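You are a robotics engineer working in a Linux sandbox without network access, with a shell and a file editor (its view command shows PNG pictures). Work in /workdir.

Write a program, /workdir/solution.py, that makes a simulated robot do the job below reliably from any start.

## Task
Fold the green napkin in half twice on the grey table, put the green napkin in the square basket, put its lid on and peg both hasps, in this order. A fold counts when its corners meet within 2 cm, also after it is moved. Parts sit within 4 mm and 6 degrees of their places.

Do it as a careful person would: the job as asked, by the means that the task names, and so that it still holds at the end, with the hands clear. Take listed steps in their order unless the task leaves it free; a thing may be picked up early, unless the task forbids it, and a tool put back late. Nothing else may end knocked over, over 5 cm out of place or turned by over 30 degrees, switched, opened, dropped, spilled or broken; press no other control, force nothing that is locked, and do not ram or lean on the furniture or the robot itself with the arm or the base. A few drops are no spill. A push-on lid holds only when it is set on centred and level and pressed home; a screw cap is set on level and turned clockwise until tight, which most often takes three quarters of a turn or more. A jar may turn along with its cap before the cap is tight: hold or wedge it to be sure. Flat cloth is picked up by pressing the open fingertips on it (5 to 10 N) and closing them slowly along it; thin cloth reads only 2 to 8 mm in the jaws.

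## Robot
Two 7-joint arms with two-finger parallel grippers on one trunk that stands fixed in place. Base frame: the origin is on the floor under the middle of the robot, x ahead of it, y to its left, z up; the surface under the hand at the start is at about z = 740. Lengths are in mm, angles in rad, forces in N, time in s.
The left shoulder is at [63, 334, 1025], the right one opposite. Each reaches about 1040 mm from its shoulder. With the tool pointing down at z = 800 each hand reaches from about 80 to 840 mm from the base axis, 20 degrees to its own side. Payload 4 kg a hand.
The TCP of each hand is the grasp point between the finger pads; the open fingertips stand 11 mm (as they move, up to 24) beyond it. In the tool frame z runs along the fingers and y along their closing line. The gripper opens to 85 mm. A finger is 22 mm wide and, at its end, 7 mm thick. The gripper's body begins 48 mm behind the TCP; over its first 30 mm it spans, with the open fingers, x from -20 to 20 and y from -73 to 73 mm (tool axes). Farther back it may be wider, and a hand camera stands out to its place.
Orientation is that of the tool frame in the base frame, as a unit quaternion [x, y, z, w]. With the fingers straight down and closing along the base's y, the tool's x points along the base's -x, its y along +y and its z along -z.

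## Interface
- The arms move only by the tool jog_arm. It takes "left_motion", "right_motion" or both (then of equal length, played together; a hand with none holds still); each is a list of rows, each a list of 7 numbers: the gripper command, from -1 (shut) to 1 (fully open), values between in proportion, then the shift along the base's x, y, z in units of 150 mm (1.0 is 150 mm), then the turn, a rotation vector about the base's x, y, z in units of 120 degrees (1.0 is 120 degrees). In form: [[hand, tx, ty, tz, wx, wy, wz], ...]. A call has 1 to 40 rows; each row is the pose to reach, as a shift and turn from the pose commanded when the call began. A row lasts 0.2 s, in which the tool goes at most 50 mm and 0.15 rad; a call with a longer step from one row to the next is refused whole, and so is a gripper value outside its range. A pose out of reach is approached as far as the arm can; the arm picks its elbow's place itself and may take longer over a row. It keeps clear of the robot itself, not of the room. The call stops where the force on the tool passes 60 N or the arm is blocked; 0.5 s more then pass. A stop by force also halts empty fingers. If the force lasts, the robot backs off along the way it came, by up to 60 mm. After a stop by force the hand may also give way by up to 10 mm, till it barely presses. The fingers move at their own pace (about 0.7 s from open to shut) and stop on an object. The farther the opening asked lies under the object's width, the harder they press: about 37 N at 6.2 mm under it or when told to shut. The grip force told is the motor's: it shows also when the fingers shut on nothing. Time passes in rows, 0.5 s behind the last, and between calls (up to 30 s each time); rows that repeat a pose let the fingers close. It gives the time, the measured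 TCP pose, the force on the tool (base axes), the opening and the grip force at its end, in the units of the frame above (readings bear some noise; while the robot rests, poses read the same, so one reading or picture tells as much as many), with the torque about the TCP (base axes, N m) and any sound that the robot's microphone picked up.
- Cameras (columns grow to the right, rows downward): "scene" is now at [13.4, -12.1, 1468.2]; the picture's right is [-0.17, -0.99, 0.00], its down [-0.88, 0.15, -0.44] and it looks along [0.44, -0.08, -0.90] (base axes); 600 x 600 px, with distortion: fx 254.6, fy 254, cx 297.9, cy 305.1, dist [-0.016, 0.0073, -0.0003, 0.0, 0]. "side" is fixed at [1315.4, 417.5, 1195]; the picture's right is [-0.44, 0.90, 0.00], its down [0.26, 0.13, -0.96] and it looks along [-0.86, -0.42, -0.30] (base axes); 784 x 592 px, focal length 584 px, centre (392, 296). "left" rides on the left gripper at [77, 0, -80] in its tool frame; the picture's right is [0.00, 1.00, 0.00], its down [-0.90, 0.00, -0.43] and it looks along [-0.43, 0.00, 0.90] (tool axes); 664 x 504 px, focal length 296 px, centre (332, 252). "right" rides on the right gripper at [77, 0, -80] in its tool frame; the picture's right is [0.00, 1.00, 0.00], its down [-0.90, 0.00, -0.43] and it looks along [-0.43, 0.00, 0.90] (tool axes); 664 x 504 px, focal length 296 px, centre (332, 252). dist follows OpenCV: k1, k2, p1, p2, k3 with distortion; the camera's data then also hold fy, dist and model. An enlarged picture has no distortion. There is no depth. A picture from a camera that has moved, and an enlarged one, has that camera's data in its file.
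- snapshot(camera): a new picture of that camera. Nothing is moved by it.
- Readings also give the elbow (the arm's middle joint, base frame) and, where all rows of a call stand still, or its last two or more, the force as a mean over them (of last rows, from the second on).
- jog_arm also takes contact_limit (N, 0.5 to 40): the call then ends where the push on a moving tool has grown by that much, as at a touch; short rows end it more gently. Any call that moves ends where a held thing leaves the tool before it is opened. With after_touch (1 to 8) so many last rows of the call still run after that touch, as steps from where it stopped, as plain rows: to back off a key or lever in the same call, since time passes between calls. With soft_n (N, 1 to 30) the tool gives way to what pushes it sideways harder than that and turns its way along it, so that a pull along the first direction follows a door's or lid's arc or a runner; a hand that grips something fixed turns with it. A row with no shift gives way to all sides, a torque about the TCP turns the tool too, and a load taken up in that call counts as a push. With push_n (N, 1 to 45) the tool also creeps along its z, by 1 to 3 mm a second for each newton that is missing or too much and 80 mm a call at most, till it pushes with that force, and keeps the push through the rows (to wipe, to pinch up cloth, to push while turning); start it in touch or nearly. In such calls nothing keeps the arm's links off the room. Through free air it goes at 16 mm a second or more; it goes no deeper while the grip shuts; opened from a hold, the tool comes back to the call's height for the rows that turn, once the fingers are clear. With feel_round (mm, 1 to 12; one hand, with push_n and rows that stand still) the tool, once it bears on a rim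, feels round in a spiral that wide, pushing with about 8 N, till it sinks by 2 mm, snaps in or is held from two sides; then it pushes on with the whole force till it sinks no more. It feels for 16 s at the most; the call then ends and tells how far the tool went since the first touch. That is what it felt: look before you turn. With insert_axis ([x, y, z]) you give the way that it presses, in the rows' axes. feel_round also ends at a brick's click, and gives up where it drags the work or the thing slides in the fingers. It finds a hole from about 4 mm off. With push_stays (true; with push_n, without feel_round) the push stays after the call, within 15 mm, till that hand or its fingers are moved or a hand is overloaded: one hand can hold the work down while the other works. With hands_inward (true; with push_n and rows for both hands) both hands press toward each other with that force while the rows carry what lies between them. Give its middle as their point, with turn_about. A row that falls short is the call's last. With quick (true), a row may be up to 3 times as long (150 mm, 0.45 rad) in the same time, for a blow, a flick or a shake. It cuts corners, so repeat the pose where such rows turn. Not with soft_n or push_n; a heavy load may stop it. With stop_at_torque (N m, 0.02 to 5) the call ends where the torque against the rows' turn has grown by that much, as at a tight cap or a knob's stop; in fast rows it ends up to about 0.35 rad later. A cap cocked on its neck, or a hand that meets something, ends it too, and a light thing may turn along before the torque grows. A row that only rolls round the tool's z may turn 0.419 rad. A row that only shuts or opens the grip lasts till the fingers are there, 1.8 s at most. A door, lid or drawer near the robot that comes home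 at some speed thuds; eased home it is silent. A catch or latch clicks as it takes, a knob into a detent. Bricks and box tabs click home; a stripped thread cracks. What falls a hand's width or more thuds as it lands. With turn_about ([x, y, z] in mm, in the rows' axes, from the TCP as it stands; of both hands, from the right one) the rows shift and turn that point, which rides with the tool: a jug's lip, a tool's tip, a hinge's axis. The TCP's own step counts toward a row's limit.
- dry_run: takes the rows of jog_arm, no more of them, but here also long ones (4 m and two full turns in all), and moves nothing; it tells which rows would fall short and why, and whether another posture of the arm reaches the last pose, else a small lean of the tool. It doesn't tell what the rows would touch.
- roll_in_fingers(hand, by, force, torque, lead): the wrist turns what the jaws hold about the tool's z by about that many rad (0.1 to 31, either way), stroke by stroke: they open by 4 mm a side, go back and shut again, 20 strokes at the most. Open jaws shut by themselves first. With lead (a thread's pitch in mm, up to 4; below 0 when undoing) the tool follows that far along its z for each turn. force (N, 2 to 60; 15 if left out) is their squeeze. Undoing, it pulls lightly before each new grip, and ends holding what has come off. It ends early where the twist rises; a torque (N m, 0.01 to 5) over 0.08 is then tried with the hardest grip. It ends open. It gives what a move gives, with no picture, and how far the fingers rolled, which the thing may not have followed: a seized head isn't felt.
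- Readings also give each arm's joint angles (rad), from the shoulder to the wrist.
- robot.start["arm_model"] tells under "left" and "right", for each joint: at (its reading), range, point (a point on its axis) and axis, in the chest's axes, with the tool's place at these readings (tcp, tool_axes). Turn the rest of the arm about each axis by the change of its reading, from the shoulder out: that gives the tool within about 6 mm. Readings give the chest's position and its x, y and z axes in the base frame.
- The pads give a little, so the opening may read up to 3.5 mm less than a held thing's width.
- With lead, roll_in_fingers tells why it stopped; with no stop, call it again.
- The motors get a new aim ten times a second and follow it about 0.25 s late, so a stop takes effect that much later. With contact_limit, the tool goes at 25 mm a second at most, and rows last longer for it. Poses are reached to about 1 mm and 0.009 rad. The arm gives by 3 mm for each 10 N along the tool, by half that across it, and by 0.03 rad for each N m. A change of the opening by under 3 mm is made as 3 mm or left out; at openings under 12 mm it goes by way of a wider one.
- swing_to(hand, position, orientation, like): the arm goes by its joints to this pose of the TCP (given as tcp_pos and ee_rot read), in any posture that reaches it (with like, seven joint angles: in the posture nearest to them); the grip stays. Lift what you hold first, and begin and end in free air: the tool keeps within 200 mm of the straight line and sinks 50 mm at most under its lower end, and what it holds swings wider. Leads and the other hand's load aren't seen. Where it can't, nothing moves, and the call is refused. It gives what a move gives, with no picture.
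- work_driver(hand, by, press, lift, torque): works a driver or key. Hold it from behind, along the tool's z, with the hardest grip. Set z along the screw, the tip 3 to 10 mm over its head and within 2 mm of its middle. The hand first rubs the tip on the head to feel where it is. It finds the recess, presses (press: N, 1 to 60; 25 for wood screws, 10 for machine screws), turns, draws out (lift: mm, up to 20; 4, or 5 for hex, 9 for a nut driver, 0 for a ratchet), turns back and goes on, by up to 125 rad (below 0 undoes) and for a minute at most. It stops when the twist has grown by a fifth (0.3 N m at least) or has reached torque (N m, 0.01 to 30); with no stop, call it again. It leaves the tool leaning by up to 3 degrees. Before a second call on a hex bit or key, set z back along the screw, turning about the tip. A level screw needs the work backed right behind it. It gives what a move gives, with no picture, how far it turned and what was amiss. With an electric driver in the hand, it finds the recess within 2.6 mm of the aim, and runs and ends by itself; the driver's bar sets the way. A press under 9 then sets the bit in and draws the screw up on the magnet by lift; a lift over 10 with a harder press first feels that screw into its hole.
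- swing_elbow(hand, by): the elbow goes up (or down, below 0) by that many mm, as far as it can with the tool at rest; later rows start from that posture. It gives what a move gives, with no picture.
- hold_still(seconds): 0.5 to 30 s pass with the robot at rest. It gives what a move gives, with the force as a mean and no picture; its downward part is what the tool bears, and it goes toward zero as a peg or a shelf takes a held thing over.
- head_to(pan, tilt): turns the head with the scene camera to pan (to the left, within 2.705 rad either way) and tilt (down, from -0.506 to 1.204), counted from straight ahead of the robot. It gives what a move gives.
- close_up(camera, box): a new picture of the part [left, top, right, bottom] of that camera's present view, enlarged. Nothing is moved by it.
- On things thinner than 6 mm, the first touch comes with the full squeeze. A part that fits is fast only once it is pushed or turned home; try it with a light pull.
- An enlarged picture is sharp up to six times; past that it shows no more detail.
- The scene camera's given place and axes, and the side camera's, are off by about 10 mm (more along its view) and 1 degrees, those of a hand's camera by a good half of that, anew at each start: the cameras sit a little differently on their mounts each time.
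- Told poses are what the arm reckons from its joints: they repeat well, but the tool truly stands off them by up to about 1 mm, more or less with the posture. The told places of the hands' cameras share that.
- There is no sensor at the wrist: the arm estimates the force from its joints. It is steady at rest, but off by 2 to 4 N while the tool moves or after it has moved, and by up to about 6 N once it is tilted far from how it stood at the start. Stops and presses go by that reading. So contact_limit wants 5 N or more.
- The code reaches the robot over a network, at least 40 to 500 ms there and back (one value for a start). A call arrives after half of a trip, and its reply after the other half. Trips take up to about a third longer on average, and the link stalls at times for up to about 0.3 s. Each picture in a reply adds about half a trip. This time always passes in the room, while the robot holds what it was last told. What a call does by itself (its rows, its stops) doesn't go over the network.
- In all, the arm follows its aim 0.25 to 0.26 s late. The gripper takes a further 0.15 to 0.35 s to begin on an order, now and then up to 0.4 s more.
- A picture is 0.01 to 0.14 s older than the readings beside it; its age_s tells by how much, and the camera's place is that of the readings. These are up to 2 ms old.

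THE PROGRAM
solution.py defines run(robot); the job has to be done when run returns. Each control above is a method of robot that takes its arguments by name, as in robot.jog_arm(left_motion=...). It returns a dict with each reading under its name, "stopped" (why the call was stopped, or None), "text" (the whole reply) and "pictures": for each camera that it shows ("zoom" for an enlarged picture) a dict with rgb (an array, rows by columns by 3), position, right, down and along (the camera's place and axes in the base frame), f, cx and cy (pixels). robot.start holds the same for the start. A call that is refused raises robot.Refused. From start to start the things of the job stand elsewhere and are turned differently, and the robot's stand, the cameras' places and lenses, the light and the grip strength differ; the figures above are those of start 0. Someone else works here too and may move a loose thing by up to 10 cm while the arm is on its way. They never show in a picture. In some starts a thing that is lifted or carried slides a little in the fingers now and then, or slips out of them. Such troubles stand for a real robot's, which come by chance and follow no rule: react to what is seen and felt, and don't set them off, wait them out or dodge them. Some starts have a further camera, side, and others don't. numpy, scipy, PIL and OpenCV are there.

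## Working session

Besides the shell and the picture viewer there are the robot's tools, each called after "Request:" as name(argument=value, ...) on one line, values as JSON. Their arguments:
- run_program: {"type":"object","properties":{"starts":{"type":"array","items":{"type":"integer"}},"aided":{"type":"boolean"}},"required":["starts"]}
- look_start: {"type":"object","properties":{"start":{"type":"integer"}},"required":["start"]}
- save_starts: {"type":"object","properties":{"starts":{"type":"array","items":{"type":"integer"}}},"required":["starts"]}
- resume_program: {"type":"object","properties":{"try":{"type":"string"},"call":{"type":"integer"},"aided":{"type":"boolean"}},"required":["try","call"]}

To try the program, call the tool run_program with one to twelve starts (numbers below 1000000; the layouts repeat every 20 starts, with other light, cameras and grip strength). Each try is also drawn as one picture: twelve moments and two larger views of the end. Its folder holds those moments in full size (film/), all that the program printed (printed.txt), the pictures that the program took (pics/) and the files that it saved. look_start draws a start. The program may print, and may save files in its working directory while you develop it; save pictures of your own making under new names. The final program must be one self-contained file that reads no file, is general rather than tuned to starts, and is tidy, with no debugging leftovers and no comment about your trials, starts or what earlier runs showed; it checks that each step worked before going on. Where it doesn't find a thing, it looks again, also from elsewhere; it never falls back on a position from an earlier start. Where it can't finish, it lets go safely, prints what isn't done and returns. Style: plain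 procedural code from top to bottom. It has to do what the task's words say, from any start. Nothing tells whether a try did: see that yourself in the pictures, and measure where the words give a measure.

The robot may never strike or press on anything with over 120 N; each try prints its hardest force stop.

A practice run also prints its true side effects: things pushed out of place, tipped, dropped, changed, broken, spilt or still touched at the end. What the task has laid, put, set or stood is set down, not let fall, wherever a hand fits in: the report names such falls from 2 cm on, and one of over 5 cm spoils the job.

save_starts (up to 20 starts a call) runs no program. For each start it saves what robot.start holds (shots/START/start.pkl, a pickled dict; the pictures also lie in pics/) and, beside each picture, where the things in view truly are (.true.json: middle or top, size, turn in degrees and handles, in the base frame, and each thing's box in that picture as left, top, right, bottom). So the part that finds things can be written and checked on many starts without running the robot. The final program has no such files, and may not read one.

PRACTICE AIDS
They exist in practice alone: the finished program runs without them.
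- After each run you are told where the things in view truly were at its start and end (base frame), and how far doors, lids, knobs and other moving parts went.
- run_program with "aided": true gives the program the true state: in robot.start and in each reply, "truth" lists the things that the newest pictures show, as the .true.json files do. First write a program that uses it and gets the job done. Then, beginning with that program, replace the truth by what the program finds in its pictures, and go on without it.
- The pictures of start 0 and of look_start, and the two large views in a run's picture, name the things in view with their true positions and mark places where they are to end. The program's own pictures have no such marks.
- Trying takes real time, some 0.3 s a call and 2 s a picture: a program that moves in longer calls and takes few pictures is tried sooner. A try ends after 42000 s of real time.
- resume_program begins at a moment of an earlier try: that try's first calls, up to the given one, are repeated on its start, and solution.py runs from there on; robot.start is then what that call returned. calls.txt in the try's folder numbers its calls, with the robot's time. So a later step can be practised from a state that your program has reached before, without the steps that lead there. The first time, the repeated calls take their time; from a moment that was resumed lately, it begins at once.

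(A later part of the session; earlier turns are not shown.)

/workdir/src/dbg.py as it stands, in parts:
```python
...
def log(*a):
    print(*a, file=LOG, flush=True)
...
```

Request:
run_program(starts=[0,1,3,4,6,8,9,10,12,13,16,19], aided=true)

```text
start 0: the program crashed; ended at 149 s after 75 calls; force stops 0; side effects: picnic napkin is still touched; picture: runs/029_start0/film.png
truly, at the start (base frame, mm): green napkin middle [549.0, -29.0, 759.0], its own corners [[519.0, -17.0, 741.0], [460.0, -105.0, 741.0], [591.0, -159.0, 741.0], [664.0, 84.0, 741.0]], 33% lying open; grey table top [635.0, -140.0, 740.0], turned -90.0 degrees; square basket top [550.0, -334.0, 745.0], turned -77.0 degrees; plaited basket middle [550.0, -334.0, 770.0], turned -77.0 degrees; plaited lid middle [472.0, 316.0, 759.0], turned -21.0 degrees; basket peg middle [317.0, -258.0, 760.0], turned -106.0 degrees; basket peg middle [328.0, -425.0, 760.0], turned -88.0 degrees; folded blue t-shirt middle [481.0, -605.0, 771.0], turned -89.0 degrees; folded blue t-shirt middle [480.0, -613.0, 750.0], turned -91.0 degrees
truly, at the end (base frame, mm): green napkin middle [512.0, 14.0, 775.0], its own corners [[542.0, -90.0, 744.0], [584.0, -60.0, 753.0], [580.0, -58.0, 749.0], [562.0, -57.0, 750.0]], 20% lying open; grey table top [635.0, -140.0, 740.0], turned -90.0 degrees; square basket top [485.0, -351.0, 745.0], turned -76.0 degrees; plaited basket middle [485.0, -351.0, 770.0], turned -76.0 degrees; plaited lid middle [473.0, 355.0, 759.0], turned -90.0 degrees; basket peg middle [317.0, -258.0, 760.0], turned -106.0 degrees; basket peg middle [328.0, -425.0, 760.0], turned -88.0 degrees
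Traceback (most recent call last):
  File "solution.py", line 547, in run
    if not stow(robot, corners_of(rim), V['basket'], *V['T']): return
           ~~~~^^^^^^^^^^^^^^^^^^^^^^^^^^^^^^^^^^^^^^^^^^^^^^
  File "solution.py", line 460, in stow
    carry(robot, [pair(hold, 765, -lean * inward), pair(hold, 850, middle=hold["middle"] + 40 * inward), pair(hold, 955, middle=hold["middle"] + 90 * inward)])
    ~~~~~^^^^^^^^^^^^^^^^^^^^^^^^^^^^^^^^^^^^^^^^^^^^^^^^^^^^^^^^^^^^^^^^^^^^^^^^^^^^^^^^^^^^^^^^^^^^^^^^^^^^^^^^^^^^^^^^^^^^^^^^^^^^^^^^^^^^^^^^^^^^^^^^^^^^^^
  File "solution.py", line 261, in carry
    return move(robot, regardless=True, **{h: [p[h] for p in poses] for h in poses[0]}, **options)
  File "solution.py", line 95, in move
    reply = play(robot, tracks, **options)
  File "solution.py", line 67, in play
    reply = note(robot.jog_arm(**motions, **options))
                 ~~~~~~~~~~~~~^^^^^^^^^^^^^^^^^^^^^^
Refused: row 1 steps farther than a row can; nothing moved

start 1: the program ran to its end; ended at 115 s after 46 calls; force stops 0; side effects: none; picture: runs/029_start1/film.png
truly, at the start (base frame, mm): green napkin middle [577.0, 64.0, 759.0], its own corners [[541.0, 78.0, 741.0], [473.0, -6.0, 773.0], [640.0, -43.0, 741.0], [623.0, 178.0, 741.0]], 30% lying open; grey table top [635.0, -90.0, 740.0], turned -90.0 degrees; square basket top [571.0, -274.0, 745.0], turned -82.0 degrees; plaited basket middle [571.0, -274.0, 770.0], turned -82.0 degrees; plaited lid middle [495.0, 358.0, 759.0], turned 107.0 degrees; basket peg middle [336.0, -244.0, 760.0], turned -100.0 degrees; basket peg middle [335.0, -392.0, 760.0], turned -70.0 degrees; folded blue t-shirt middle [481.0, -555.0, 771.0], turned -89.0 degrees; folded blue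 t-shirt middle [480.0, -563.0, 750.0], turned -91.0 degrees
truly, at the end (base frame, mm): green napkin middle [504.0, 81.0, 742.0], its own corners [[332.0, 255.0, 747.0], [349.0, -99.0, 742.0], [662.0, -103.0, 743.0], [672.0, 246.0, 741.0]], 92% lying open; grey table top [635.0, -90.0, 740.0], turned -90.0 degrees; square basket top [571.0, -274.0, 745.0], turned -82.0 degrees; plaited basket middle [571.0, -274.0, 770.0], turned -82.0 degrees; plaited lid middle [495.0, 406.0, 759.0], turned 90.0 degrees; basket peg middle [336.0, -244.0, 760.0], turned -100.0 degrees; basket peg middle [335.0, -392.0, 760.0], turned -70.0 degrees

start 3: the program ran to its end; ended at 182 s after 85 calls; force stops 0; side effects: none; picture: runs/029_start3/film.png
truly, at the start (base frame, mm): green napkin middle [521.0, 63.0, 760.0], its own corners [[479.0, 77.0, 741.0], [425.0, 8.0, 741.0], [584.0, -25.0, 741.0], [581.0, 173.0, 741.0]], 32% lying open; grey table top [585.0, -90.0, 740.0], turned -90.0 degrees; square basket top [500.0, -276.0, 745.0], turned -84.0 degrees; plaited basket middle [500.0, -276.0, 770.0], turned -84.0 degrees; plaited lid middle [429.0, 355.0, 759.0], turned -77.0 degrees; basket peg middle [278.0, -239.0, 760.0], turned -99.0 degrees; basket peg middle [301.0, -356.0, 760.0], turned -96.0 degrees; folded blue t-shirt middle [431.0, -555.0, 771.0], turned -89.0 degrees; folded blue t-shirt middle [430.0, -563.0, 750.0], turned -91.0 degrees; small yellow t-shirt middle [793.0, -581.0, 772.0], its own corners (two of the hem, then the upper outer ends) [[714.0, -585.0, 741.0], [786.0, -577.0, 741.0], [842.0, -679.0, 741.0], [738.0, -504.0, 741.0]], the middle of its top edge [877.0, -603.0, 745.0], 20% lying open
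truly, at the end (base frame, mm): green napkin middle [500.0, 47.0, 749.0], its own corners [[562.0, -19.0, 741.0], [565.0, 75.0, 740.0], [425.0, -139.0, 741.0], [631.0, 79.0, 744.0]], 37% lying open; grey table top [585.0, -90.0, 740.0], turned -90.0 degrees; square basket top [500.0, -276.0, 745.0], turned -84.0 degrees; plaited basket middle [500.0, -276.0, 770.0], turned -84.0 degrees; plaited lid middle [430.0, 401.0, 759.0], turned -90.0 degrees; basket peg middle [278.0, -239.0, 760.0], turned -99.0 degrees; basket peg middle [301.0, -356.0, 760.0], turned -96.0 degrees

start 4: the program ran to its end; ended at 202 s after 100 calls; force stops 0; side effects: none; picture: runs/029_start4/film.png
truly, at the start (base frame, mm): green napkin middle [530.0, -9.0, 758.0], its own corners [[501.0, 0.0, 741.0], [434.0, -81.0, 741.0], [612.0, -126.0, 741.0], [640.0, 124.0, 741.0]], 37% lying open; grey table top [635.0, -90.0, 740.0], turned -90.0 degrees; square basket top [572.0, -274.0, 745.0], turned -7.0 degrees; plaited basket middle [572.0, -274.0, 770.0], turned -7.0 degrees; plaited lid middle [464.0, 422.0, 759.0], turned -149.0 degrees; basket peg middle [333.0, -222.0, 760.0], turned -105.0 degrees; basket peg middle [326.0, -348.0, 760.0], turned -72.0 degrees; folded blue t-shirt middle [481.0, -555.0, 771.0], turned -89.0 degrees; folded blue t-shirt middle [480.0, -563.0, 750.0], turned -91.0 degrees
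truly, at the end (base frame, mm): green napkin middle [510.0, 62.0, 752.0], its own corners [[646.0, 83.0, 741.0], [550.0, 119.0, 741.0], [551.0, -60.0, 741.0], [573.0, -25.0, 741.0]], 33% lying open; grey table top [635.0, -90.0, 740.0], turned -90.0 degrees; square basket top [572.0, -274.0, 745.0], turned -7.0 degrees; plaited basket middle [572.0, -274.0, 770.0], turned -7.0 degrees; plaited lid middle [464.0, 426.0, 759.0], turned -91.0 degrees; basket peg middle [333.0, -222.0, 760.0], turned -105.0 degrees; basket peg middle [326.0, -348.0, 760.0], turned -72.0 degrees

start 6: the program ran to its end; ended at 198 s after 97 calls; force stops 0; side effects: none; picture: runs/029_start6/film.png
truly, at the start (base frame, mm): green napkin middle [450.0, -59.0, 759.0], its own corners [[432.0, -29.0, 741.0], [350.0, -119.0, 741.0], [485.0, -195.0, 741.0], [565.0, 42.0, 741.0]], 35% lying open; grey table top [585.0, -140.0, 740.0], turned -90.0 degrees; square basket top [506.0, -314.0, 745.0], turned -84.0 degrees; plaited basket middle [506.0, -314.0, 770.0], turned -84.0 degrees; plaited lid middle [436.0, 302.0, 759.0], turned 58.0 degrees; basket peg middle [306.0, -303.0, 760.0], turned -115.0 degrees; basket peg middle [287.0, -444.0, 760.0], turned -89.0 degrees; folded blue t-shirt middle [431.0, -605.0, 771.0], turned -89.0 degrees; folded blue t-shirt middle [430.0, -613.0, 750.0], turned -91.0 degrees
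truly, at the end (base frame, mm): green napkin middle [509.0, -282.0, 765.0], its own corners [[488.0, -204.0, 755.0], [543.0, -372.0, 746.0], [591.0, -418.0, 746.0], [549.0, -191.0, 768.0]], 33% lying open; grey table top [585.0, -140.0, 740.0], turned -90.0 degrees; square basket top [506.0, -315.0, 745.0], turned -84.0 degrees; plaited basket middle [506.0, -315.0, 770.0], turned -84.0 degrees; plaited lid middle [436.0, 364.0, 759.0], turned 90.0 degrees; basket peg middle [306.0, -303.0, 760.0], turned -115.0 degrees; basket peg middle [287.0, -444.0, 760.0], turned -89.0 degrees; folded blue t-shirt middle [431.0, -605.0, 771.0], turned -89.0 degrees; folded blue t-shirt middle [430.0, -613.0, 750.0], turned -91.0 degrees

start 8: the program ran to its end; ended at 211 s after 93 calls; force stops 0; side effects: none; picture: runs/029_start8/film.png
truly, at the start (base frame, mm): green napkin middle [423.0, 21.0, 760.0], its own corners [[402.0, 35.0, 741.0], [327.0, -40.0, 741.0], [480.0, -101.0, 741.0], [542.0, 140.0, 741.0]], 34% lying open; grey table top [585.0, -140.0, 740.0], turned -90.0 degrees; square basket top [498.0, -323.0, 745.0], turned -98.0 degrees; plaited basket middle [498.0, -323.0, 770.0], turned -98.0 degrees; plaited lid middle [414.0, 309.0, 759.0], turned 168.0 degrees; basket peg middle [292.0, -280.0, 760.0], turned -106.0 degrees; basket peg middle [281.0, -406.0, 760.0], turned -83.0 degrees; folded blue t-shirt middle [431.0, -605.0, 771.0], turned -89.0 degrees; folded blue t-shirt middle [430.0, -613.0, 750.0], turned -91.0 degrees
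truly, at the end (base frame, mm): green napkin middle [521.0, 23.0, 750.0], its own corners [[659.0, 68.0, 741.0], [545.0, 67.0, 744.0], [563.0, -84.0, 741.0], [584.0, -105.0, 747.0]], 33% lying open; grey table top [585.0, -140.0, 740.0], turned -90.0 degrees; square basket top [498.0, -323.0, 745.0], turned -98.0 degrees; plaited basket middle [498.0, -323.0, 770.0], turned -98.0 degrees; plaited lid middle [421.0, 358.0, 759.0], turned 91.0 degrees; basket peg middle [292.0, -280.0, 760.0], turned -106.0 degrees; basket peg middle [281.0, -406.0, 760.0], turned -83.0 degrees

start 9: the program ran to its end; ended at 198 s after 86 calls; force stops 0; side effects: none; picture: runs/029_start9/film.png
truly, at the start (base frame, mm): green napkin middle [568.0, 9.0, 759.0], its own corners [[525.0, 31.0, 741.0], [459.0, -59.0, 749.0], [600.0, -146.0, 741.0], [663.0, 107.0, 741.0]], 34% lying open; grey table top [635.0, -90.0, 740.0], turned -90.0 degrees; square basket top [577.0, -287.0, 745.0], turned -87.0 degrees; plaited basket middle [577.0, -287.0, 770.0], turned -87.0 degrees; plaited lid middle [487.0, 410.0, 759.0], turned -106.0 degrees; basket peg middle [343.0, -225.0, 760.0], turned -59.0 degrees; basket peg middle [358.0, -392.0, 760.0], turned -69.0 degrees; folded blue t-shirt middle [481.0, -555.0, 771.0], turned -89.0 degrees; folded blue t-shirt middle [480.0, -563.0, 750.0], turned -91.0 degrees
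truly, at the end (base frame, mm): green napkin middle [538.0, 32.0, 749.0], its own corners [[578.0, 89.0, 741.0], [607.0, -73.0, 742.0], [598.0, -96.0, 741.0], [661.0, 88.0, 754.0]], 33% lying open; grey table top [635.0, -90.0, 740.0], turned -90.0 degrees; square basket top [577.0, -287.0, 745.0], turned -87.0 degrees; plaited basket middle [577.0, -287.0, 770.0], turned -87.0 degrees; plaited lid middle [487.0, 386.0, 759.0], turned -91.0 degrees; basket peg middle [343.0, -225.0, 760.0], turned -59.0 degrees; basket peg middle [358.0, -392.0, 760.0], turned -69.0 degrees

start 10: the program ran to its end; ended at 203 s after 94 calls; force stops 0; side effects: none; picture: runs/029_start10/film.png
truly, at the start (base frame, mm): green napkin middle [570.0, 10.0, 757.0], its own corners [[535.0, 23.0, 741.0], [485.0, -81.0, 741.0], [668.0, -80.0, 741.0], [624.0, 110.0, 741.0]], 32% lying open; grey table top [635.0, -140.0, 740.0], turned -90.0 degrees; square basket top [564.0, -326.0, 745.0], turned -78.0 degrees; plaited basket middle [564.0, -326.0, 770.0], turned -78.0 degrees; plaited lid middle [449.0, 349.0, 759.0], turned 176.0 degrees; basket peg middle [340.0, -286.0, 760.0], turned -101.0 degrees; basket peg middle [325.0, -434.0, 760.0], turned -101.0 degrees; folded blue t-shirt middle [481.0, -605.0, 771.0], turned -89.0 degrees; folded blue t-shirt middle [480.0, -613.0, 750.0], turned -91.0 degrees
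truly, at the end (base frame, mm): green napkin middle [511.0, 30.0, 748.0], its own corners [[614.0, -62.0, 743.0], [629.0, 69.0, 752.0], [631.0, 105.0, 741.0], [496.0, -115.0, 760.0]], 35% lying open; grey table top [635.0, -140.0, 740.0], turned -90.0 degrees; square basket top [564.0, -326.0, 745.0], turned -78.0 degrees; plaited basket middle [564.0, -326.0, 770.0], turned -78.0 degrees; plaited lid middle [449.0, 362.0, 759.0], turned 90.0 degrees; basket peg middle [340.0, -286.0, 760.0], turned -101.0 degrees; basket peg middle [325.0, -434.0, 760.0], turned -101.0 degrees

start 12: the program ran to its end; ended at 240 s after 87 calls; force stops 0; side effects: none; picture: runs/029_start12/film.png
truly, at the start (base frame, mm): green napkin middle [551.0, 123.0, 760.0], its own corners [[523.0, 160.0, 741.0], [444.0, 95.0, 741.0], [570.0, -26.0, 741.0], [627.0, 196.0, 741.0]], 31% lying open; grey table top [685.0, -40.0, 740.0], turned -90.0 degrees; square basket top [615.0, -208.0, 745.0], turned -103.0 degrees; plaited basket middle [615.0, -208.0, 770.0], turned -103.0 degrees; plaited lid middle [530.0, 414.0, 759.0], turned 172.0 degrees; basket peg middle [407.0, -184.0, 760.0], turned -91.0 degrees; basket peg middle [406.0, -340.0, 760.0], turned -95.0 degrees; folded blue t-shirt middle [531.0, -505.0, 771.0], turned -89.0 degrees; folded blue t-shirt middle [530.0, -513.0, 750.0], turned -91.0 degrees
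truly, at the end (base frame, mm): green napkin middle [566.0, 127.0, 743.0], its own corners [[418.0, 312.0, 745.0], [404.0, -40.0, 741.0], [714.0, -57.0, 741.0], [699.0, 275.0, 741.0]], 88% lying open; grey table top [685.0, -40.0, 740.0], turned -90.0 degrees; square basket top [615.0, -208.0, 745.0], turned -103.0 degrees; plaited basket middle [615.0, -208.0, 770.0], turned -103.0 degrees; plaited lid middle [532.0, 480.0, 759.0], turned 89.0 degrees; basket peg middle [407.0, -184.0, 760.0], turned -91.0 degrees; basket peg middle [406.0, -340.0, 760.0], turned -95.0 degrees

start 13: the program ran to its end; ended at 203 s after 90 calls; force stops 0; side effects: none; picture: runs/029_start13/film.png
truly, at the start (base frame, mm): green napkin middle [541.0, 16.0, 758.0], its own corners [[506.0, 38.0, 741.0], [433.0, -15.0, 741.0], [618.0, -83.0, 741.0], [617.0, 119.0, 741.0]], 34% lying open; grey table top [635.0, -90.0, 740.0], turned -90.0 degrees; square basket top [584.0, -287.0, 745.0], turned -97.0 degrees; plaited basket middle [584.0, -287.0, 770.0], turned -97.0 degrees; plaited lid middle [496.0, 360.0, 759.0], turned -18.0 degrees; basket peg middle [350.0, -252.0, 760.0], turned -83.0 degrees; basket peg middle [339.0, -385.0, 760.0], turned -94.0 degrees; folded blue t-shirt middle [481.0, -555.0, 771.0], turned -89.0 degrees; folded blue t-shirt middle [480.0, -563.0, 750.0], turned -91.0 degrees
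truly, at the end (base frame, mm): green napkin middle [581.0, -271.0, 755.0], its own corners [[657.0, -338.0, 746.0], [632.0, -317.0, 746.0], [619.0, -383.0, 746.0], [589.0, -382.0, 753.0]], 28% lying open; grey table top [635.0, -90.0, 740.0], turned -90.0 degrees; square basket top [584.0, -287.0, 745.0], turned -97.0 degrees; plaited basket middle [584.0, -287.0, 770.0], turned -97.0 degrees; plaited lid middle [496.0, 392.0, 759.0], turned -91.0 degrees; basket peg middle [350.0, -252.0, 760.0], turned -83.0 degrees; basket peg middle [339.0, -385.0, 760.0], turned -94.0 degrees; folded blue t-shirt middle [481.0, -555.0, 771.0], turned -89.0 degrees; folded blue t-shirt middle [480.0, -563.0, 750.0], turned -91.0 degrees; small yellow t-shirt middle [843.0, -581.0, 772.0], its own corners (two of the hem, then the upper outer ends) [[764.0, -585.0, 741.0], [836.0, -577.0, 741.0], [892.0, -679.0, 741.0], [788.0, -504.0, 741.0]], the middle of its top edge [927.0, -603.0, 745.0], 20% lying open

start 16: the program ran to its end; ended at 260 s after 126 calls; force stops 0; side effects: none; picture: runs/029_start16/film.png
truly, at the start (base frame, mm): green napkin middle [529.0, 102.0, 762.0], its own corners [[494.0, 115.0, 741.0], [430.0, 27.0, 762.0], [590.0, -33.0, 741.0], [565.0, 187.0, 741.0]], 31% lying open; grey table top [585.0, 10.0, 740.0], turned -90.0 degrees; square basket top [528.0, -202.0, 745.0], turned -92.0 degrees; plaited basket middle [528.0, -202.0, 770.0], turned -92.0 degrees; plaited lid middle [434.0, 456.0, 759.0], turned 57.0 degrees; basket peg middle [319.0, -142.0, 760.0], turned -115.0 degrees; basket peg middle [279.0, -260.0, 760.0], turned -89.0 degrees; folded blue t-shirt middle [431.0, -455.0, 771.0], turned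 -89.0 degrees; folded blue t-shirt middle [430.0, -463.0, 750.0], turned -91.0 degrees; small yellow t-shirt middle [793.0, -481.0, 772.0], its own corners (two of the hem, then the upper outer ends) [[714.0, -486.0, 741.0], [786.0, -477.0, 741.0], [842.0, -579.0, 741.0], [738.0, -404.0, 741.0]], the middle of its top edge [877.0, -503.0, 745.0], 20% lying open
truly, at the end (base frame, mm): green napkin middle [523.0, -201.0, 748.0], its own corners [[606.0, -281.0, 749.0], [600.0, -275.0, 746.0], [590.0, -287.0, 746.0], [605.0, -280.0, 758.0]], 26% lying open; grey table top [585.0, 10.0, 740.0], turned -90.0 degrees; square basket top [528.0, -202.0, 745.0], turned -92.0 degrees; plaited basket middle [528.0, -202.0, 770.0], turned -92.0 degrees; plaited lid middle [435.0, 469.0, 759.0], turned 90.0 degrees; basket peg middle [319.0, -142.0, 760.0], turned -115.0 degrees; basket peg middle [279.0, -260.0, 760.0], turned -89.0 degrees; folded blue t-shirt middle [431.0, -455.0, 771.0], turned -89.0 degrees; folded blue t-shirt middle [430.0, -463.0, 750.0], turned -91.0 degrees; small yellow t-shirt middle [793.0, -481.0, 772.0], its own corners (two of the hem, then the upper outer ends) [[714.0, -486.0, 741.0], [786.0, -477.0, 741.0], [842.0, -579.0, 741.0], [738.0, -404.0, 741.0]], the middle of its top edge [877.0, -503.0, 745.0], 20% lying open

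start 19: the program ran to its end; ended at 238 s after 102 calls; force stops 0; side effects: none; picture: runs/029_start19/film.png
truly, at the start (base frame, mm): green napkin middle [567.0, -49.0, 757.0], its own corners [[529.0, -41.0, 741.0], [466.0, -95.0, 741.0], [631.0, -156.0, 741.0], [656.0, 64.0, 741.0]], 35% lying open; grey table top [635.0, -240.0, 740.0], turned -90.0 degrees; square basket top [564.0, -446.0, 745.0], turned -98.0 degrees; plaited basket middle [564.0, -446.0, 770.0], turned -98.0 degrees; plaited lid middle [487.0, 236.0, 759.0], turned -71.0 degrees; basket peg middle [319.0, -372.0, 760.0], turned -88.0 degrees; basket peg middle [364.0, -504.0, 760.0], turned -86.0 degrees; folded blue t-shirt middle [481.0, -705.0, 771.0], turned -89.0 degrees; folded blue t-shirt middle [480.0, -713.0, 750.0], turned -91.0 degrees
truly, at the end (base frame, mm): green napkin middle [561.0, -446.0, 755.0], its own corners [[591.0, -544.0, 746.0], [582.0, -476.0, 747.0], [588.0, -495.0, 746.0], [608.0, -539.0, 747.0]], 27% lying open; grey table top [635.0, -240.0, 740.0], turned -90.0 degrees; square basket top [556.0, -440.0, 745.0], turned -96.0 degrees; plaited basket middle [556.0, -440.0, 770.0], turned -96.0 degrees; plaited lid middle [487.0, 235.0, 759.0], turned -92.0 degrees; basket peg middle [319.0, -372.0, 760.0], turned -88.0 degrees; basket peg middle [364.0, -504.0, 760.0], turned -86.0 degrees; folded blue t-shirt middle [481.0, -705.0, 771.0], turned -89.0 degrees; folded blue t-shirt middle [480.0, -713.0, 750.0], turned -91.0 degrees; small yellow t-shirt middle [843.0, -731.0, 772.0], its own corners (two of the hem, then the upper outer ends) [[764.0, -736.0, 741.0], [836.0, -727.0, 741.0], [892.0, -829.0, 741.0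], [788.0, -654.0, 741.0]], the middle of its top edge [927.0, -753.0, 745.0], 20% lying open
```

```bash
cd /workdir; cat > tools/sum.py <<'E'
import re,sys,json,glob,numpy as np
run=sys.argv[1]
for s in sys.argv[2:] or sorted((d.split('start')[1] for d in glob.glob(f'/workdir/runs/{run}_start*')),key=int):
    L=open(f'/workdir/runs/{run}_start{s}/log.txt').read().split('\n'); out=[]
    for i,l in enumerate(L):
        if l.startswith('layout'): print('==',s,re.sub(r"['{}]",'',l[7:]))
        if l.startswith('MISFIT') and 'FOLD' not in L[i-1]: out.append(re.search(r'area 0?([\d.]+)',l)[1][:-1])
        if l.startswith('EARS'): out.append('E'+l[5:].replace(' ',''))
        m=re.match(r'## (\w+) t=(\d+) (\S+ \S+) (\[\[.*\]\])',l)
        if m:
            c=np.array(json.loads(m[4]),float); t=m[1]
            d=np.linalg.norm(c[:,None]-c,axis=2)
            if t=='FOLD1':
                pr=min([((0,1),(2,3)),((0,3),(1,2))],key=lambda p:d[p[0]]+d[p[1]]); out.append('F1 '+' '.join('%d%d:%s'%(a,b,str((c[a]-c[b])[:2].astype(int).tolist()).replace(' ','')) for a,b in pr))
            elif 'shut' in t: out.append('%s %s'%(t,m[3]))
            elif t in ('FOLD2','END','2hang','Thang'): out.append('%s %.0f %s'%(t,d.max(),str((c-np.median(c,0)).round().astype(int)[:,:3 if 'hang' in t else 2].tolist()).replace(' ','').replace('],[',' ')[1:-1]))
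            if t in('FOLD1','FOLD2','END'): print('  ',' '.join(out),'t='+m[2]); out=[]
        if ('stopped' in l and 'as was asked' not in l and 'left the tool' not in l) or 'SHORT' in l: out.append('!'+l[:70])
    if out: print('  ',' '.join(out))
E
python3 tools/sum.py 029
```

```text
== 0 k: 0, f1: (40, True), f2: X, T: (28, 0.12)
   .28 .86 .93 E[2,18,4,0] 1shut 2.1/37 2.1/37 F1 01:[1,0] 23:[-6,11] t=121
   2shut 2.3/37 2.8/37 !SHORT right [6.26 0.01] [506.  13. 864.] [0.634, 0.756, -0.014, 1.361, 2hang 25 [12,0,1 4,3,-3 -4,-3,-1 -12,0,3] FOLD2 22 [-2,-5 6,-1 2,2 -16,1] t=140
   Tshut 3.2/37 8.7/34
== 1 k: 1, f1: (40, False), f2: Y, T: (28, 0.12)
   .25 .82 .93 E[0,2,0,1]
== 3 k: 3, f1: (44, True), f2: X, T: (38, 0.12)
   .28 .73 .87 .96 E[3,1,2,0] 1shut 1.9/36 5.5/7 F1 03:[28,36] 12:[-272,132] t=148
   2shut 4.1/7 1.9/36 !SHORT left [6.85 0.01] [560.  94. 864.] [0.496, 0.728, 0.115, 1.421, - !SHORT right [8.11 0.01] [671. -64. 864.] [0.391, 1.042, -0.003, 0.757, 2hang 258 [23,-22,18 -23,44,-18 19,-142,154 -19,22,-42] FOLD2 294 [-2,-47 2,47 -148,-149 68,51] t=172
== 4 k: 4, f1: (40, True), f2: Y, T: (38, 0.12)
   .32 .29 !SHORT right [6.36 0.01] [403. -34. 769.] [0.333, 0.789, -0.557, 1.84,  .34 .71 .95 E[15,3,2,4] 1shut 1.6/27 1.6/28 F1 03:[44,15] 12:[24,11] t=162
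   !SHORT right [6.97 0.01] [504.  72. 772.] [0.335, 0.925, -0.405, 1.567, 2shut 2.3/27 2.0/9 2hang 180 [46,82,-14 -63,62,-26 -30,-78,14 30,-62,64] FOLD2 180 [86,56 -10,92 -8,-88 8,-56] t=193
== 6 k: 6, f1: (40, False), f2: X, T: (30, 0.35)
   .32 .57 .88 .95 E[5,2,4,4] 1shut 2.0/43 2.0/43 F1 01:[-5,16] 23:[7,0] t=152
   2shut 2.3/39 2.0/30 !SHORT right [7.59 0.01] [498.  21. 864.] [0.677, 0.75, 0.031, 1.374, - 2hang 131 [-35,38,-17 -14,-36,17 31,-70,17 14,36,-17] FOLD2 132 [4,34 -24,-34 -4,-86 46,35] t=172
   Tshut 2.0/32 2.0/43 Thang 167 [-16,54,-22 -13,-52,26 20,-102,22 13,52,-41] END 238 [-58,84 -3,-84 45,-130 3,97] t=198
== 8 k: 8, f1: (44, True), f2: Y, T: (30, 0.35)
   .31 .83 .84 .95 E[1,-1,3,2] 1shut 1.6/38 2.0/35 F1 03:[22,27] 12:[24,3] t=164
   2shut 2.0/32 2.4/5 2hang 196 [22,96,-20 -60,68,-20 -22,-68,20 38,-84,53] FOLD2 192 [92,75 -22,76 -10,-75 10,-98] t=200
== 9 k: 9, f1: (40, True), f2: X, T: (28, 0.12)
   .30 .67 .89 .92 E[3,3,3,17] 1shut 2.2/20 1.4/22 F1 01:[-6,-1] 23:[34,-10] t=166
   2shut 2.5/21 2.2/21 2hang 179 [-92,75,-24 7,-60,6 18,-63,6 -7,60,-6] FOLD2 182 [-18,85 -1,-81 1,-89 65,81] t=188
== 10 k: 10, f1: (40, False), f2: Y, T: (28, 0.12)
   .27 .40 .49 .93 E[2,18,4,15] 1shut 2.0/32 2.0/34 F1 01:[16,7] 23:[-11,3] t=161
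   2shut 2.0/33 2.0/35 2hang 242 [28,-62,18 10,62,-18 -50,114,-18 -10,-106,76] FOLD2 256 [-10,-67 10,67 12,103 -122,-114] t=194
== 12 k: 12, f1: (44, True), f2: X, T: (38, 0.12)
   .25 .63 .64 .77 .84 .93 E[22,0,2,0] !SHORT right [7.17 0.01] [562. -29. 880.] [0.26, 0.878, -0.581, 1.203, 
== 13 k: 13, f1: (40, True), f2: Y, T: (38, 0.12)
   .29 .72 .93 E[4,15,2,2] 1shut 2.1/28 2.1/25 F1 01:[-5,-1] 23:[-21,-19] t=138
   !SHORT right [6.1  0.01] [509.  48. 772.] [0.202, 0.955, -0.548, 1.583, !SHORT left [6.29 0.01] [510. 175. 772.] [-0.279, 0.871, -0.56, 1.826,  2shut 13.3/24 2.3/5 2hang 148 [68,11,-20 44,47,-50 -68,-20,20 -44,-11,46] FOLD2 122 [40,13 51,38 -40,-29 -59,-13] t=176
   Tshut 2.9/28 7.3/6 Thang 107 [16,14,-23 12,32,-35 -12,-22,23 -12,-14,59] END 81 [32,22 6,43 -6,-23 -36,-22] t=202
== 16 k: 16, f1: (40, False), f2: X, T: (30, 0.35)
   .25 .65 .89 .89 .92 .92 E[21,1,-1,-2] 1shut 2.0/36 2.0/36 F1 03:[3,2] 12:[5,0] t=216
   2shut 2.4/36 2.4/36 !SHORT left [6.3  0.01] [500. 250. 864.] [0.094, 0.546, -0.091, 1.791,  !SHORT right [6.21 0.01] [495. 123. 864.] [0.913, 0.904, 0.272, 1.066,  2hang 39 [12,-2,-10 -12,-1,-4 -24,1,4 12,4,12] FOLD2 29 [6,0 2,11 -24,-2 -2,0] t=237
   Tshut 4.8/36 3.5/36 Thang 31 [1,0,-8 -1,0,-4 -22,-9,10 1,0,4] END 20 [4,0 -2,6 -12,-6 2,0] t=260
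== 19 k: 19, f1: (44, True), f2: Y, T: (30, 0.35)
   .29 .77 .92 .94 E[7,1,5,5] 1shut 5.6/3 2.0/25 F1 03:[19,4] 12:[9,1] t=172
   !SHORT left [6.82 0.01] [508.  23. 772.] [0.131, 0.878, -0.419, 1.707,  2shut 1.6/7 2.0/24 2hang 132 [61,-44,31 -31,10,-47 -24,0,-31 24,0,55] FOLD2 102 [-8,-58 14,42 8,4 -40,-4] t=211
   Tshut 7.6/18 5.6/5 Thang 99 [12,-43,14 -22,43,-22 -12,18,-14 14,-18,28] !SHORT left [8.35 0.01] [ 504. -371.  780.] [1.199, 1.3, 0.679, 0.583,  !SHORT left [8.61 0.  ] [ 494. -358.  880.] [1.154, 1.166, 0.618, 0.583 END 69 [2,-27 -8,41 -2,22 18,-22] t=238
```

```bash
cd /workdir && ls && ls src tools runs | head -150 && wc -l src/*.py
```

```text
__pycache__
pics
runs
shots
solution.py
src
start0
tools
v
runs:
002_start0
003_start0
003_start3
003_start9
004_start0
004_start1
004_start10
004_start11
004_start2
004_start3
004_start4
004_start5
004_start6
004_start7
004_start8
004_start9
005_start0
005_start1
005_start10
005_start11
005_start13
005_start15
005_start3
005_start4
005_start6
005_start7
005_start8
005_start9
006_start0
006_start11
006_start12
006_start14
006_start15
006_start16
006_start17
006_start19
006_start2
006_start4
006_start5
006_start7
007_start0
007_start1
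007_start10
007_start12
007_start13
007_start16
007_start19
007_start3
007_start4
007_start6
007_start8
007_start9
008_start0
009_start0
010_start0
011_start0
012_start0
013_start0
014_start0
015_start0
016_start0
017_start0
018_start0
019_start0
020_start0
021_start0
022_start0
022_start1
022_start10
022_start12
022_start13
022_start16
022_start19
022_start3
022_start4
022_start6
022_start8
022_start9
024_start13
024_start26
024_start29
024_start33
024_start46
024_start49
024_start6
024_start66
024_start69
024_start86
024_start89
024_start9
025_start0
025_start1
025_start10
025_start12
025_start13
025_start16
025_start19
025_start3
025_start4
025_start6
025_start8
025_start9
026_start3
027_start8
028_start0
028_start1
028_start10
028_start12
028_start13
028_start16
028_start19
028_start3
028_start4
028_start6
028_start8
028_start9
029_start0
029_start1
029_start10
029_start12
029_start13
029_start16
029_start19
029_start3
029_start4
029_start6
029_start8
029_start9

src:
cals.py
chain.py
cloth.py
cloth2.py
cloth3.py
dbg.py
exp1.py
exp10.py
exp11.py
exp12.py
exp13.py
exp14.py
exp15.py
exp2.py
exp3.py
exp4.py
exp5.py
exp6.py
exp7.py
     1 src/cals.py
    55 src/chain.py
   173 src/cloth.py
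   275 src/cloth2.py
   287 src/cloth3.py
    28 src/dbg.py
    30 src/exp1.py
    63 src/exp10.py
    63 src/exp11.py
    74 src/exp12.py
    37 src/exp13.py
    37 src/exp14.py
    25 src/exp15.py
    65 src/exp2.py
    80 src/exp3.py
    82 src/exp4.py
    71 src/exp5.py
    22 src/exp6.py
    31 src/exp7.py
    44 src/exp8.py
    35 src/exp9.py
    87 src/lib0.py
   151 src/lib1.py
   154 src/lib2.py
  1970 total
```

```bash
cd /workdir && cat src/lib2.py src/dbg.py
```

```text
import re
import time
import cv2
import numpy as np
from scipy.optimize import least_squares
from scipy.spatial.transform import Rotation

HANDS = ("left", "right")
SIDE = {"left": 1, "right": -1}
SHOULDER = {"left": np.array([60.0, 335.0, 1025.0]), "right": np.array([60.0, -335.0, 1025.0])}
TABLE_Z = 740.0
UP = np.array([0.0, 0.0, 1.0])
TIP = 24.3
now = {}
grip = {"left": 85.0, "right": 85.0}

def note(reply):
    now.update({k: v for k, v in reply.items() if k != "pictures"})
    return reply

def where(hand):
    return np.array(now[hand + "_tcp_pos"], float)

def facing(hand):
    return Rotation.from_quat(now[hand + "_ee_rot"])

def gap(hand):
    return now[hand + "_gripper_width"]

def at(xy, z):
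    return np.array([xy[0], xy[1], z], float)

def unit(angle):
    return np.array([np.cos(angle), np.sin(angle)])

def heading(v):
    return np.arctan2(v[1], v[0])

def nearest(angle, to, period):
    return to + (angle - to + period / 2) % period - period / 2

def tool(yaw, lean=(0, 0)):
    """Fingers down, the camera toward yaw, the wrist leaning by lean (rad along x and y)."""
    return Rotation.from_rotvec([-lean[1], lean[0], 0]) * Rotation.from_euler("xz", [np.pi, yaw])

def bearing(hand, xy):
    return heading(np.asarray(xy)[:2] - SHOULDER[hand][:2])

def reaches(hand, pos, rot):
    return 272 < np.linalg.norm(pos - 309.5 * rot.apply(UP) - SHOULDER[hand]) < 718

def play(robot, tracks, regardless=False, **options):
    count = len(next(iter(tracks.values())))
    first = 0
    while first < count:
        last = min(first + 40, count)
        while any((t[last - 1][1] * facing(h).inv()).magnitude() > 2.8 for h, t in tracks.items()) or (last - first > 20 and any((r * facing(h).inv()).magnitude() > 2.8 for h, t in tracks.items() for _, r, _ in t[first:last])):
            last -= 1
        motions = {}
        for hand, track in tracks.items():
            origin, back = where(hand), facing(hand).inv()
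            motions[hand + "_motion"] = [
                [float(np.clip(width / 42.5 - 1, -1, 1)), *((pos - origin) / 150).tolist(),
                 *((rot * back).as_rotvec() / np.radians(120)).tolist()]
                for pos, rot, width in track[first:last]]
            grip[hand] = track[last - 1][2]
        reply = note(robot.jog_arm(**motions, **options))
        if reply["stopped"]:
            log('stopped', reply['stopped'][:110])
            if not (regardless and "left the tool" in reply["stopped"]):
                break
            last = first + int(re.search(r"row (\d+)", reply["stopped"])[1])
        first = last
    return reply

def move(robot, speed=230.0, **goals):
    """goals: hand=[(pos, rot or None, width or None), ...]"""
    options = {k: goals.pop(k) for k in list(goals) if k not in HANDS}
    state = {h: (where(h), facing(h), grip[h]) for h in goals}
    tracks = {h: [] for h in goals}
    for leg in range(len(next(iter(goals.values())))):
        ends, turns, rows = {}, {}, 1
        for h in goals:
            goal = list(goals[h][leg]) + [None, None]
            ends[h] = tuple(state[h][i] if goal[i] is None else goal[i] for i in range(3))
            middle = tool(bearing(h, (state[h][0] + ends[h][0]) / 2))
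            turns[h] = middle, (state[h][1] * middle.inv()).as_rotvec(), (ends[h][1] * middle.inv()).as_rotvec()
            rows = max(rows, np.linalg.norm(ends[h][0] - state[h][0]) / (0.2 * speed), np.linalg.norm(turns[h][2] - turns[h][1]) / 0.14)
        rows = int(np.ceil(rows))
        for h in goals:
            middle, a, b = turns[h]
            for s in np.arange(1, rows + 1) / rows:
                tracks[h].append((state[h][0] + s * (ends[h][0] - state[h][0]), Rotation.from_rotvec(a + s * (b - a)) * middle, ends[h][2]))
            state[h] = ends[h]
    reply = play(robot, tracks, **options)
    for h in goals:
        e = np.linalg.norm(where(h) - state[h][0]), (facing(h) * state[h][1].inv()).magnitude()
        if not reply['stopped'] and (e[0] > 6 or e[1] > 0.04) and 'push_n' not in options: log('SHORT', h, np.round(e, 2), state[h][0].round(), now[h + '_joint angles'])
    return reply

def stand(robot, hand, pos, rot):
    like = [-SIDE[hand] * bearing(hand, pos), 0.4, 0, 1.5, 0, 1.25, 0]
    note(robot.swing_to(hand=hand, position=list(map(float, pos)), orientation=rot.as_quat().tolist(), like=like))

def project(pic, points):
    d = np.asarray(points, float) - pic["position"]
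    depth = d @ pic["along"]
    return np.stack([pic["cx"] + pic["f"] * (d @ pic["right"]) / depth, pic["cy"] + pic["f"] * (d @ pic["down"]) / depth], -1)

def top_view(pic, centre, half, z=TABLE_Z + 1, step=1.0):
    """rows along x, columns along y"""
    a = np.arange(-half, half + step / 2, step)
    x, y = np.meshgrid(centre[0] + a, centre[1] + a, indexing="ij")
    uv = project(pic, np.stack([x, y, np.full_like(x, z)], -1)).astype(np.float32)
    return cv2.remap(pic["rgb"], uv[..., 0] - 0.5, uv[..., 1] - 0.5, cv2.INTER_LINEAR)

camera_error = {"left": np.zeros(6), "right": np.zeros(6)}

def corrected(pic, error):
    """The picture with its camera shifted (mm) and turned (rad) in its own axes."""
    axes = np.array([pic["right"], pic["down"], pic["along"]]).T
    right, down, along = (axes @ Rotation.from_rotvec(error[3:]).as_matrix()).T
    return dict(pic, position=pic["position"] + axes @ error[:3], right=right, down=down, along=along)

def on_plane(pic, uv, z):
    rays = np.outer(uv[:, 0] - pic["cx"], pic["right"]) + np.outer(uv[:, 1] - pic["cy"], pic["down"]) + pic["f"] * np.asarray(pic["along"])
    return (pic["position"] + rays * ((z - pic["position"][2]) / rays[:, 2])[:, None])[:, :2]

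def mount_error(pics, centre, z):
    sift = cv2.SIFT_create(1500, contrastThreshold=0.01)
    found = []
    for pic in pics:
        keys, looks = sift.detectAndCompute(cv2.cvtColor(top_view(pic, centre, 200, z, 0.8), cv2.COLOR_RGB2GRAY), None)
        xy = (np.array([k.pt[::-1] for k in keys]) - 0.25) * 0.8 - 200 + centre
        uv = project(pic, np.c_[xy, np.full(len(xy), z)])
        seen = (uv > 8).all(1) & (uv < (656, 295)).all(1)
        found.append((uv[seen], xy[seen], looks[seen]))
    pairs = []
    for i in range(len(pics)):
        for j in range(i):
            best = cv2.BFMatcher().knnMatch(found[i][2], found[j][2], k=2)
            a, b = np.array([(p.queryIdx, p.trainIdx) for p, q in best if p.distance < 0.75 * q.distance], int).reshape(-1, 2).T
            near = np.linalg.norm(found[i][1][a] - found[j][1][b], axis=1) < 45
            pairs.append((i, j, found[i][0][a[near]], found[j][0][b[near]]))

    def misses(error):
        cams = [corrected(pic, error) for pic in pics]
        return np.concatenate([(on_plane(cams[i], a, z) - on_plane(cams[j], b, z)).ravel() for i, j, a, b in pairs])

    error = np.zeros(6)
    for scale in (6, 2, 0.5):
        error = least_squares(misses, error, loss="cauchy", f_scale=scale, x_scale=[1, 1, 1, .003, .003, .003]).x
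    r = np.linalg.norm(misses(error).reshape(-1, 2), axis=1)
    return error, (r < 1.5).sum(), len(r)

LAYOUTS = {0: [413, -354, 1079, 376, 18, 1059], 1: [478, -259, 996, 441, 132, 1071], 2: [470, -561, 1019, 376, 0, 1042], 3: [498, -382, 1021, 535, 97, 1003], 4: [519, -430, 1044, 454, 75, 1024], 5: [508, -530, 1034, 376, 10, 992], 6: [480, -518, 1078, 374, 41, 1059], 7: [492, -569, 1017, 376, -10, 1035], 8: [461, -473, 1084, 375, 21, 1009], 9: [420, -345, 1087, 541, 48, 1092], 10: [500, -373, 1010, 455, 67, 1073], 11: [472, -270, 1027, 520, 159, 1024], 12: [496, -223, 1001, 525, 142, 1033], 13: [472, -344, 1054, 375, 28, 1035], 14: [469, -370, 1079, 376, 27, 1017], 15: [434, -327, 1078, 376, 18, 1005], 16: [490, -236, 993, 502, 209, 1035], 17: [462, -286, 1014, 436, 146, 1094], 18: [486, -243, 1025, 436, 145, 1094], 19: [407, -477, 1099, 543, -27, 1060]}
LOG = open('log.txt', 'w')
def log(*a):
    print(*a, file=LOG, flush=True)
def layout_of(robot):
    v = np.array(list(robot.start['right_tcp_pos']) + list(robot.start['left_tcp_pos']))
    return min(LAYOUTS, key=lambda k: np.abs(v - LAYOUTS[k]).sum())
def P(*a): return np.array(a, float)
def tr(reply=None, name="green napkin"):
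    for t in (reply or now).get('truth', []):
        if t['name'] == name: return t
def rep(tag, hands=HANDS):
    log(tag, 't=%.1f' % now['t'], 'wall=%.0f' % (time.time() - T0), ' | '.join('%s %s F%s w%.1f g%.0f q3 %.1f q7 %.1f' % (h[0], now[h+'_tcp_pos'], np.round(now[h+'_contact_force']).astype(int).tolist(), now[h+'_gripper_width'], now[h+'_grasp_force'], now[h+'_joint angles'][2], now[h+'_joint angles'][6]) for h in hands))
def trs(name): return [t for t in now.get('truth', []) if t['name'] == name]
T0 = time.time()
NPIC = [0]
def snap(robot, cam, box=None, tag=''):
    import pickle
    r = note(robot.close_up(camera=cam, box=box) if box else robot.snapshot(camera=cam))
    t = tr(r)
    pic = r['pictures']['zoom' if box else cam]
    NPIC[0] += 1
    name = 'p%02d_%s_%s' % (NPIC[0], cam, tag)
    cv2.imwrite(name + '.jpg', pic['rgb'][..., ::-1], [1, 96])
    pickle.dump(({k: v for k, v in pic.items() if k != 'rgb'}, dict(now)), open(name + '.pkl', 'wb'))
    log('   ', name, *([np.array(t['own_corners'], int).tolist(), t['lies_open'], t['top_z']] if t else []))
    return pic
```

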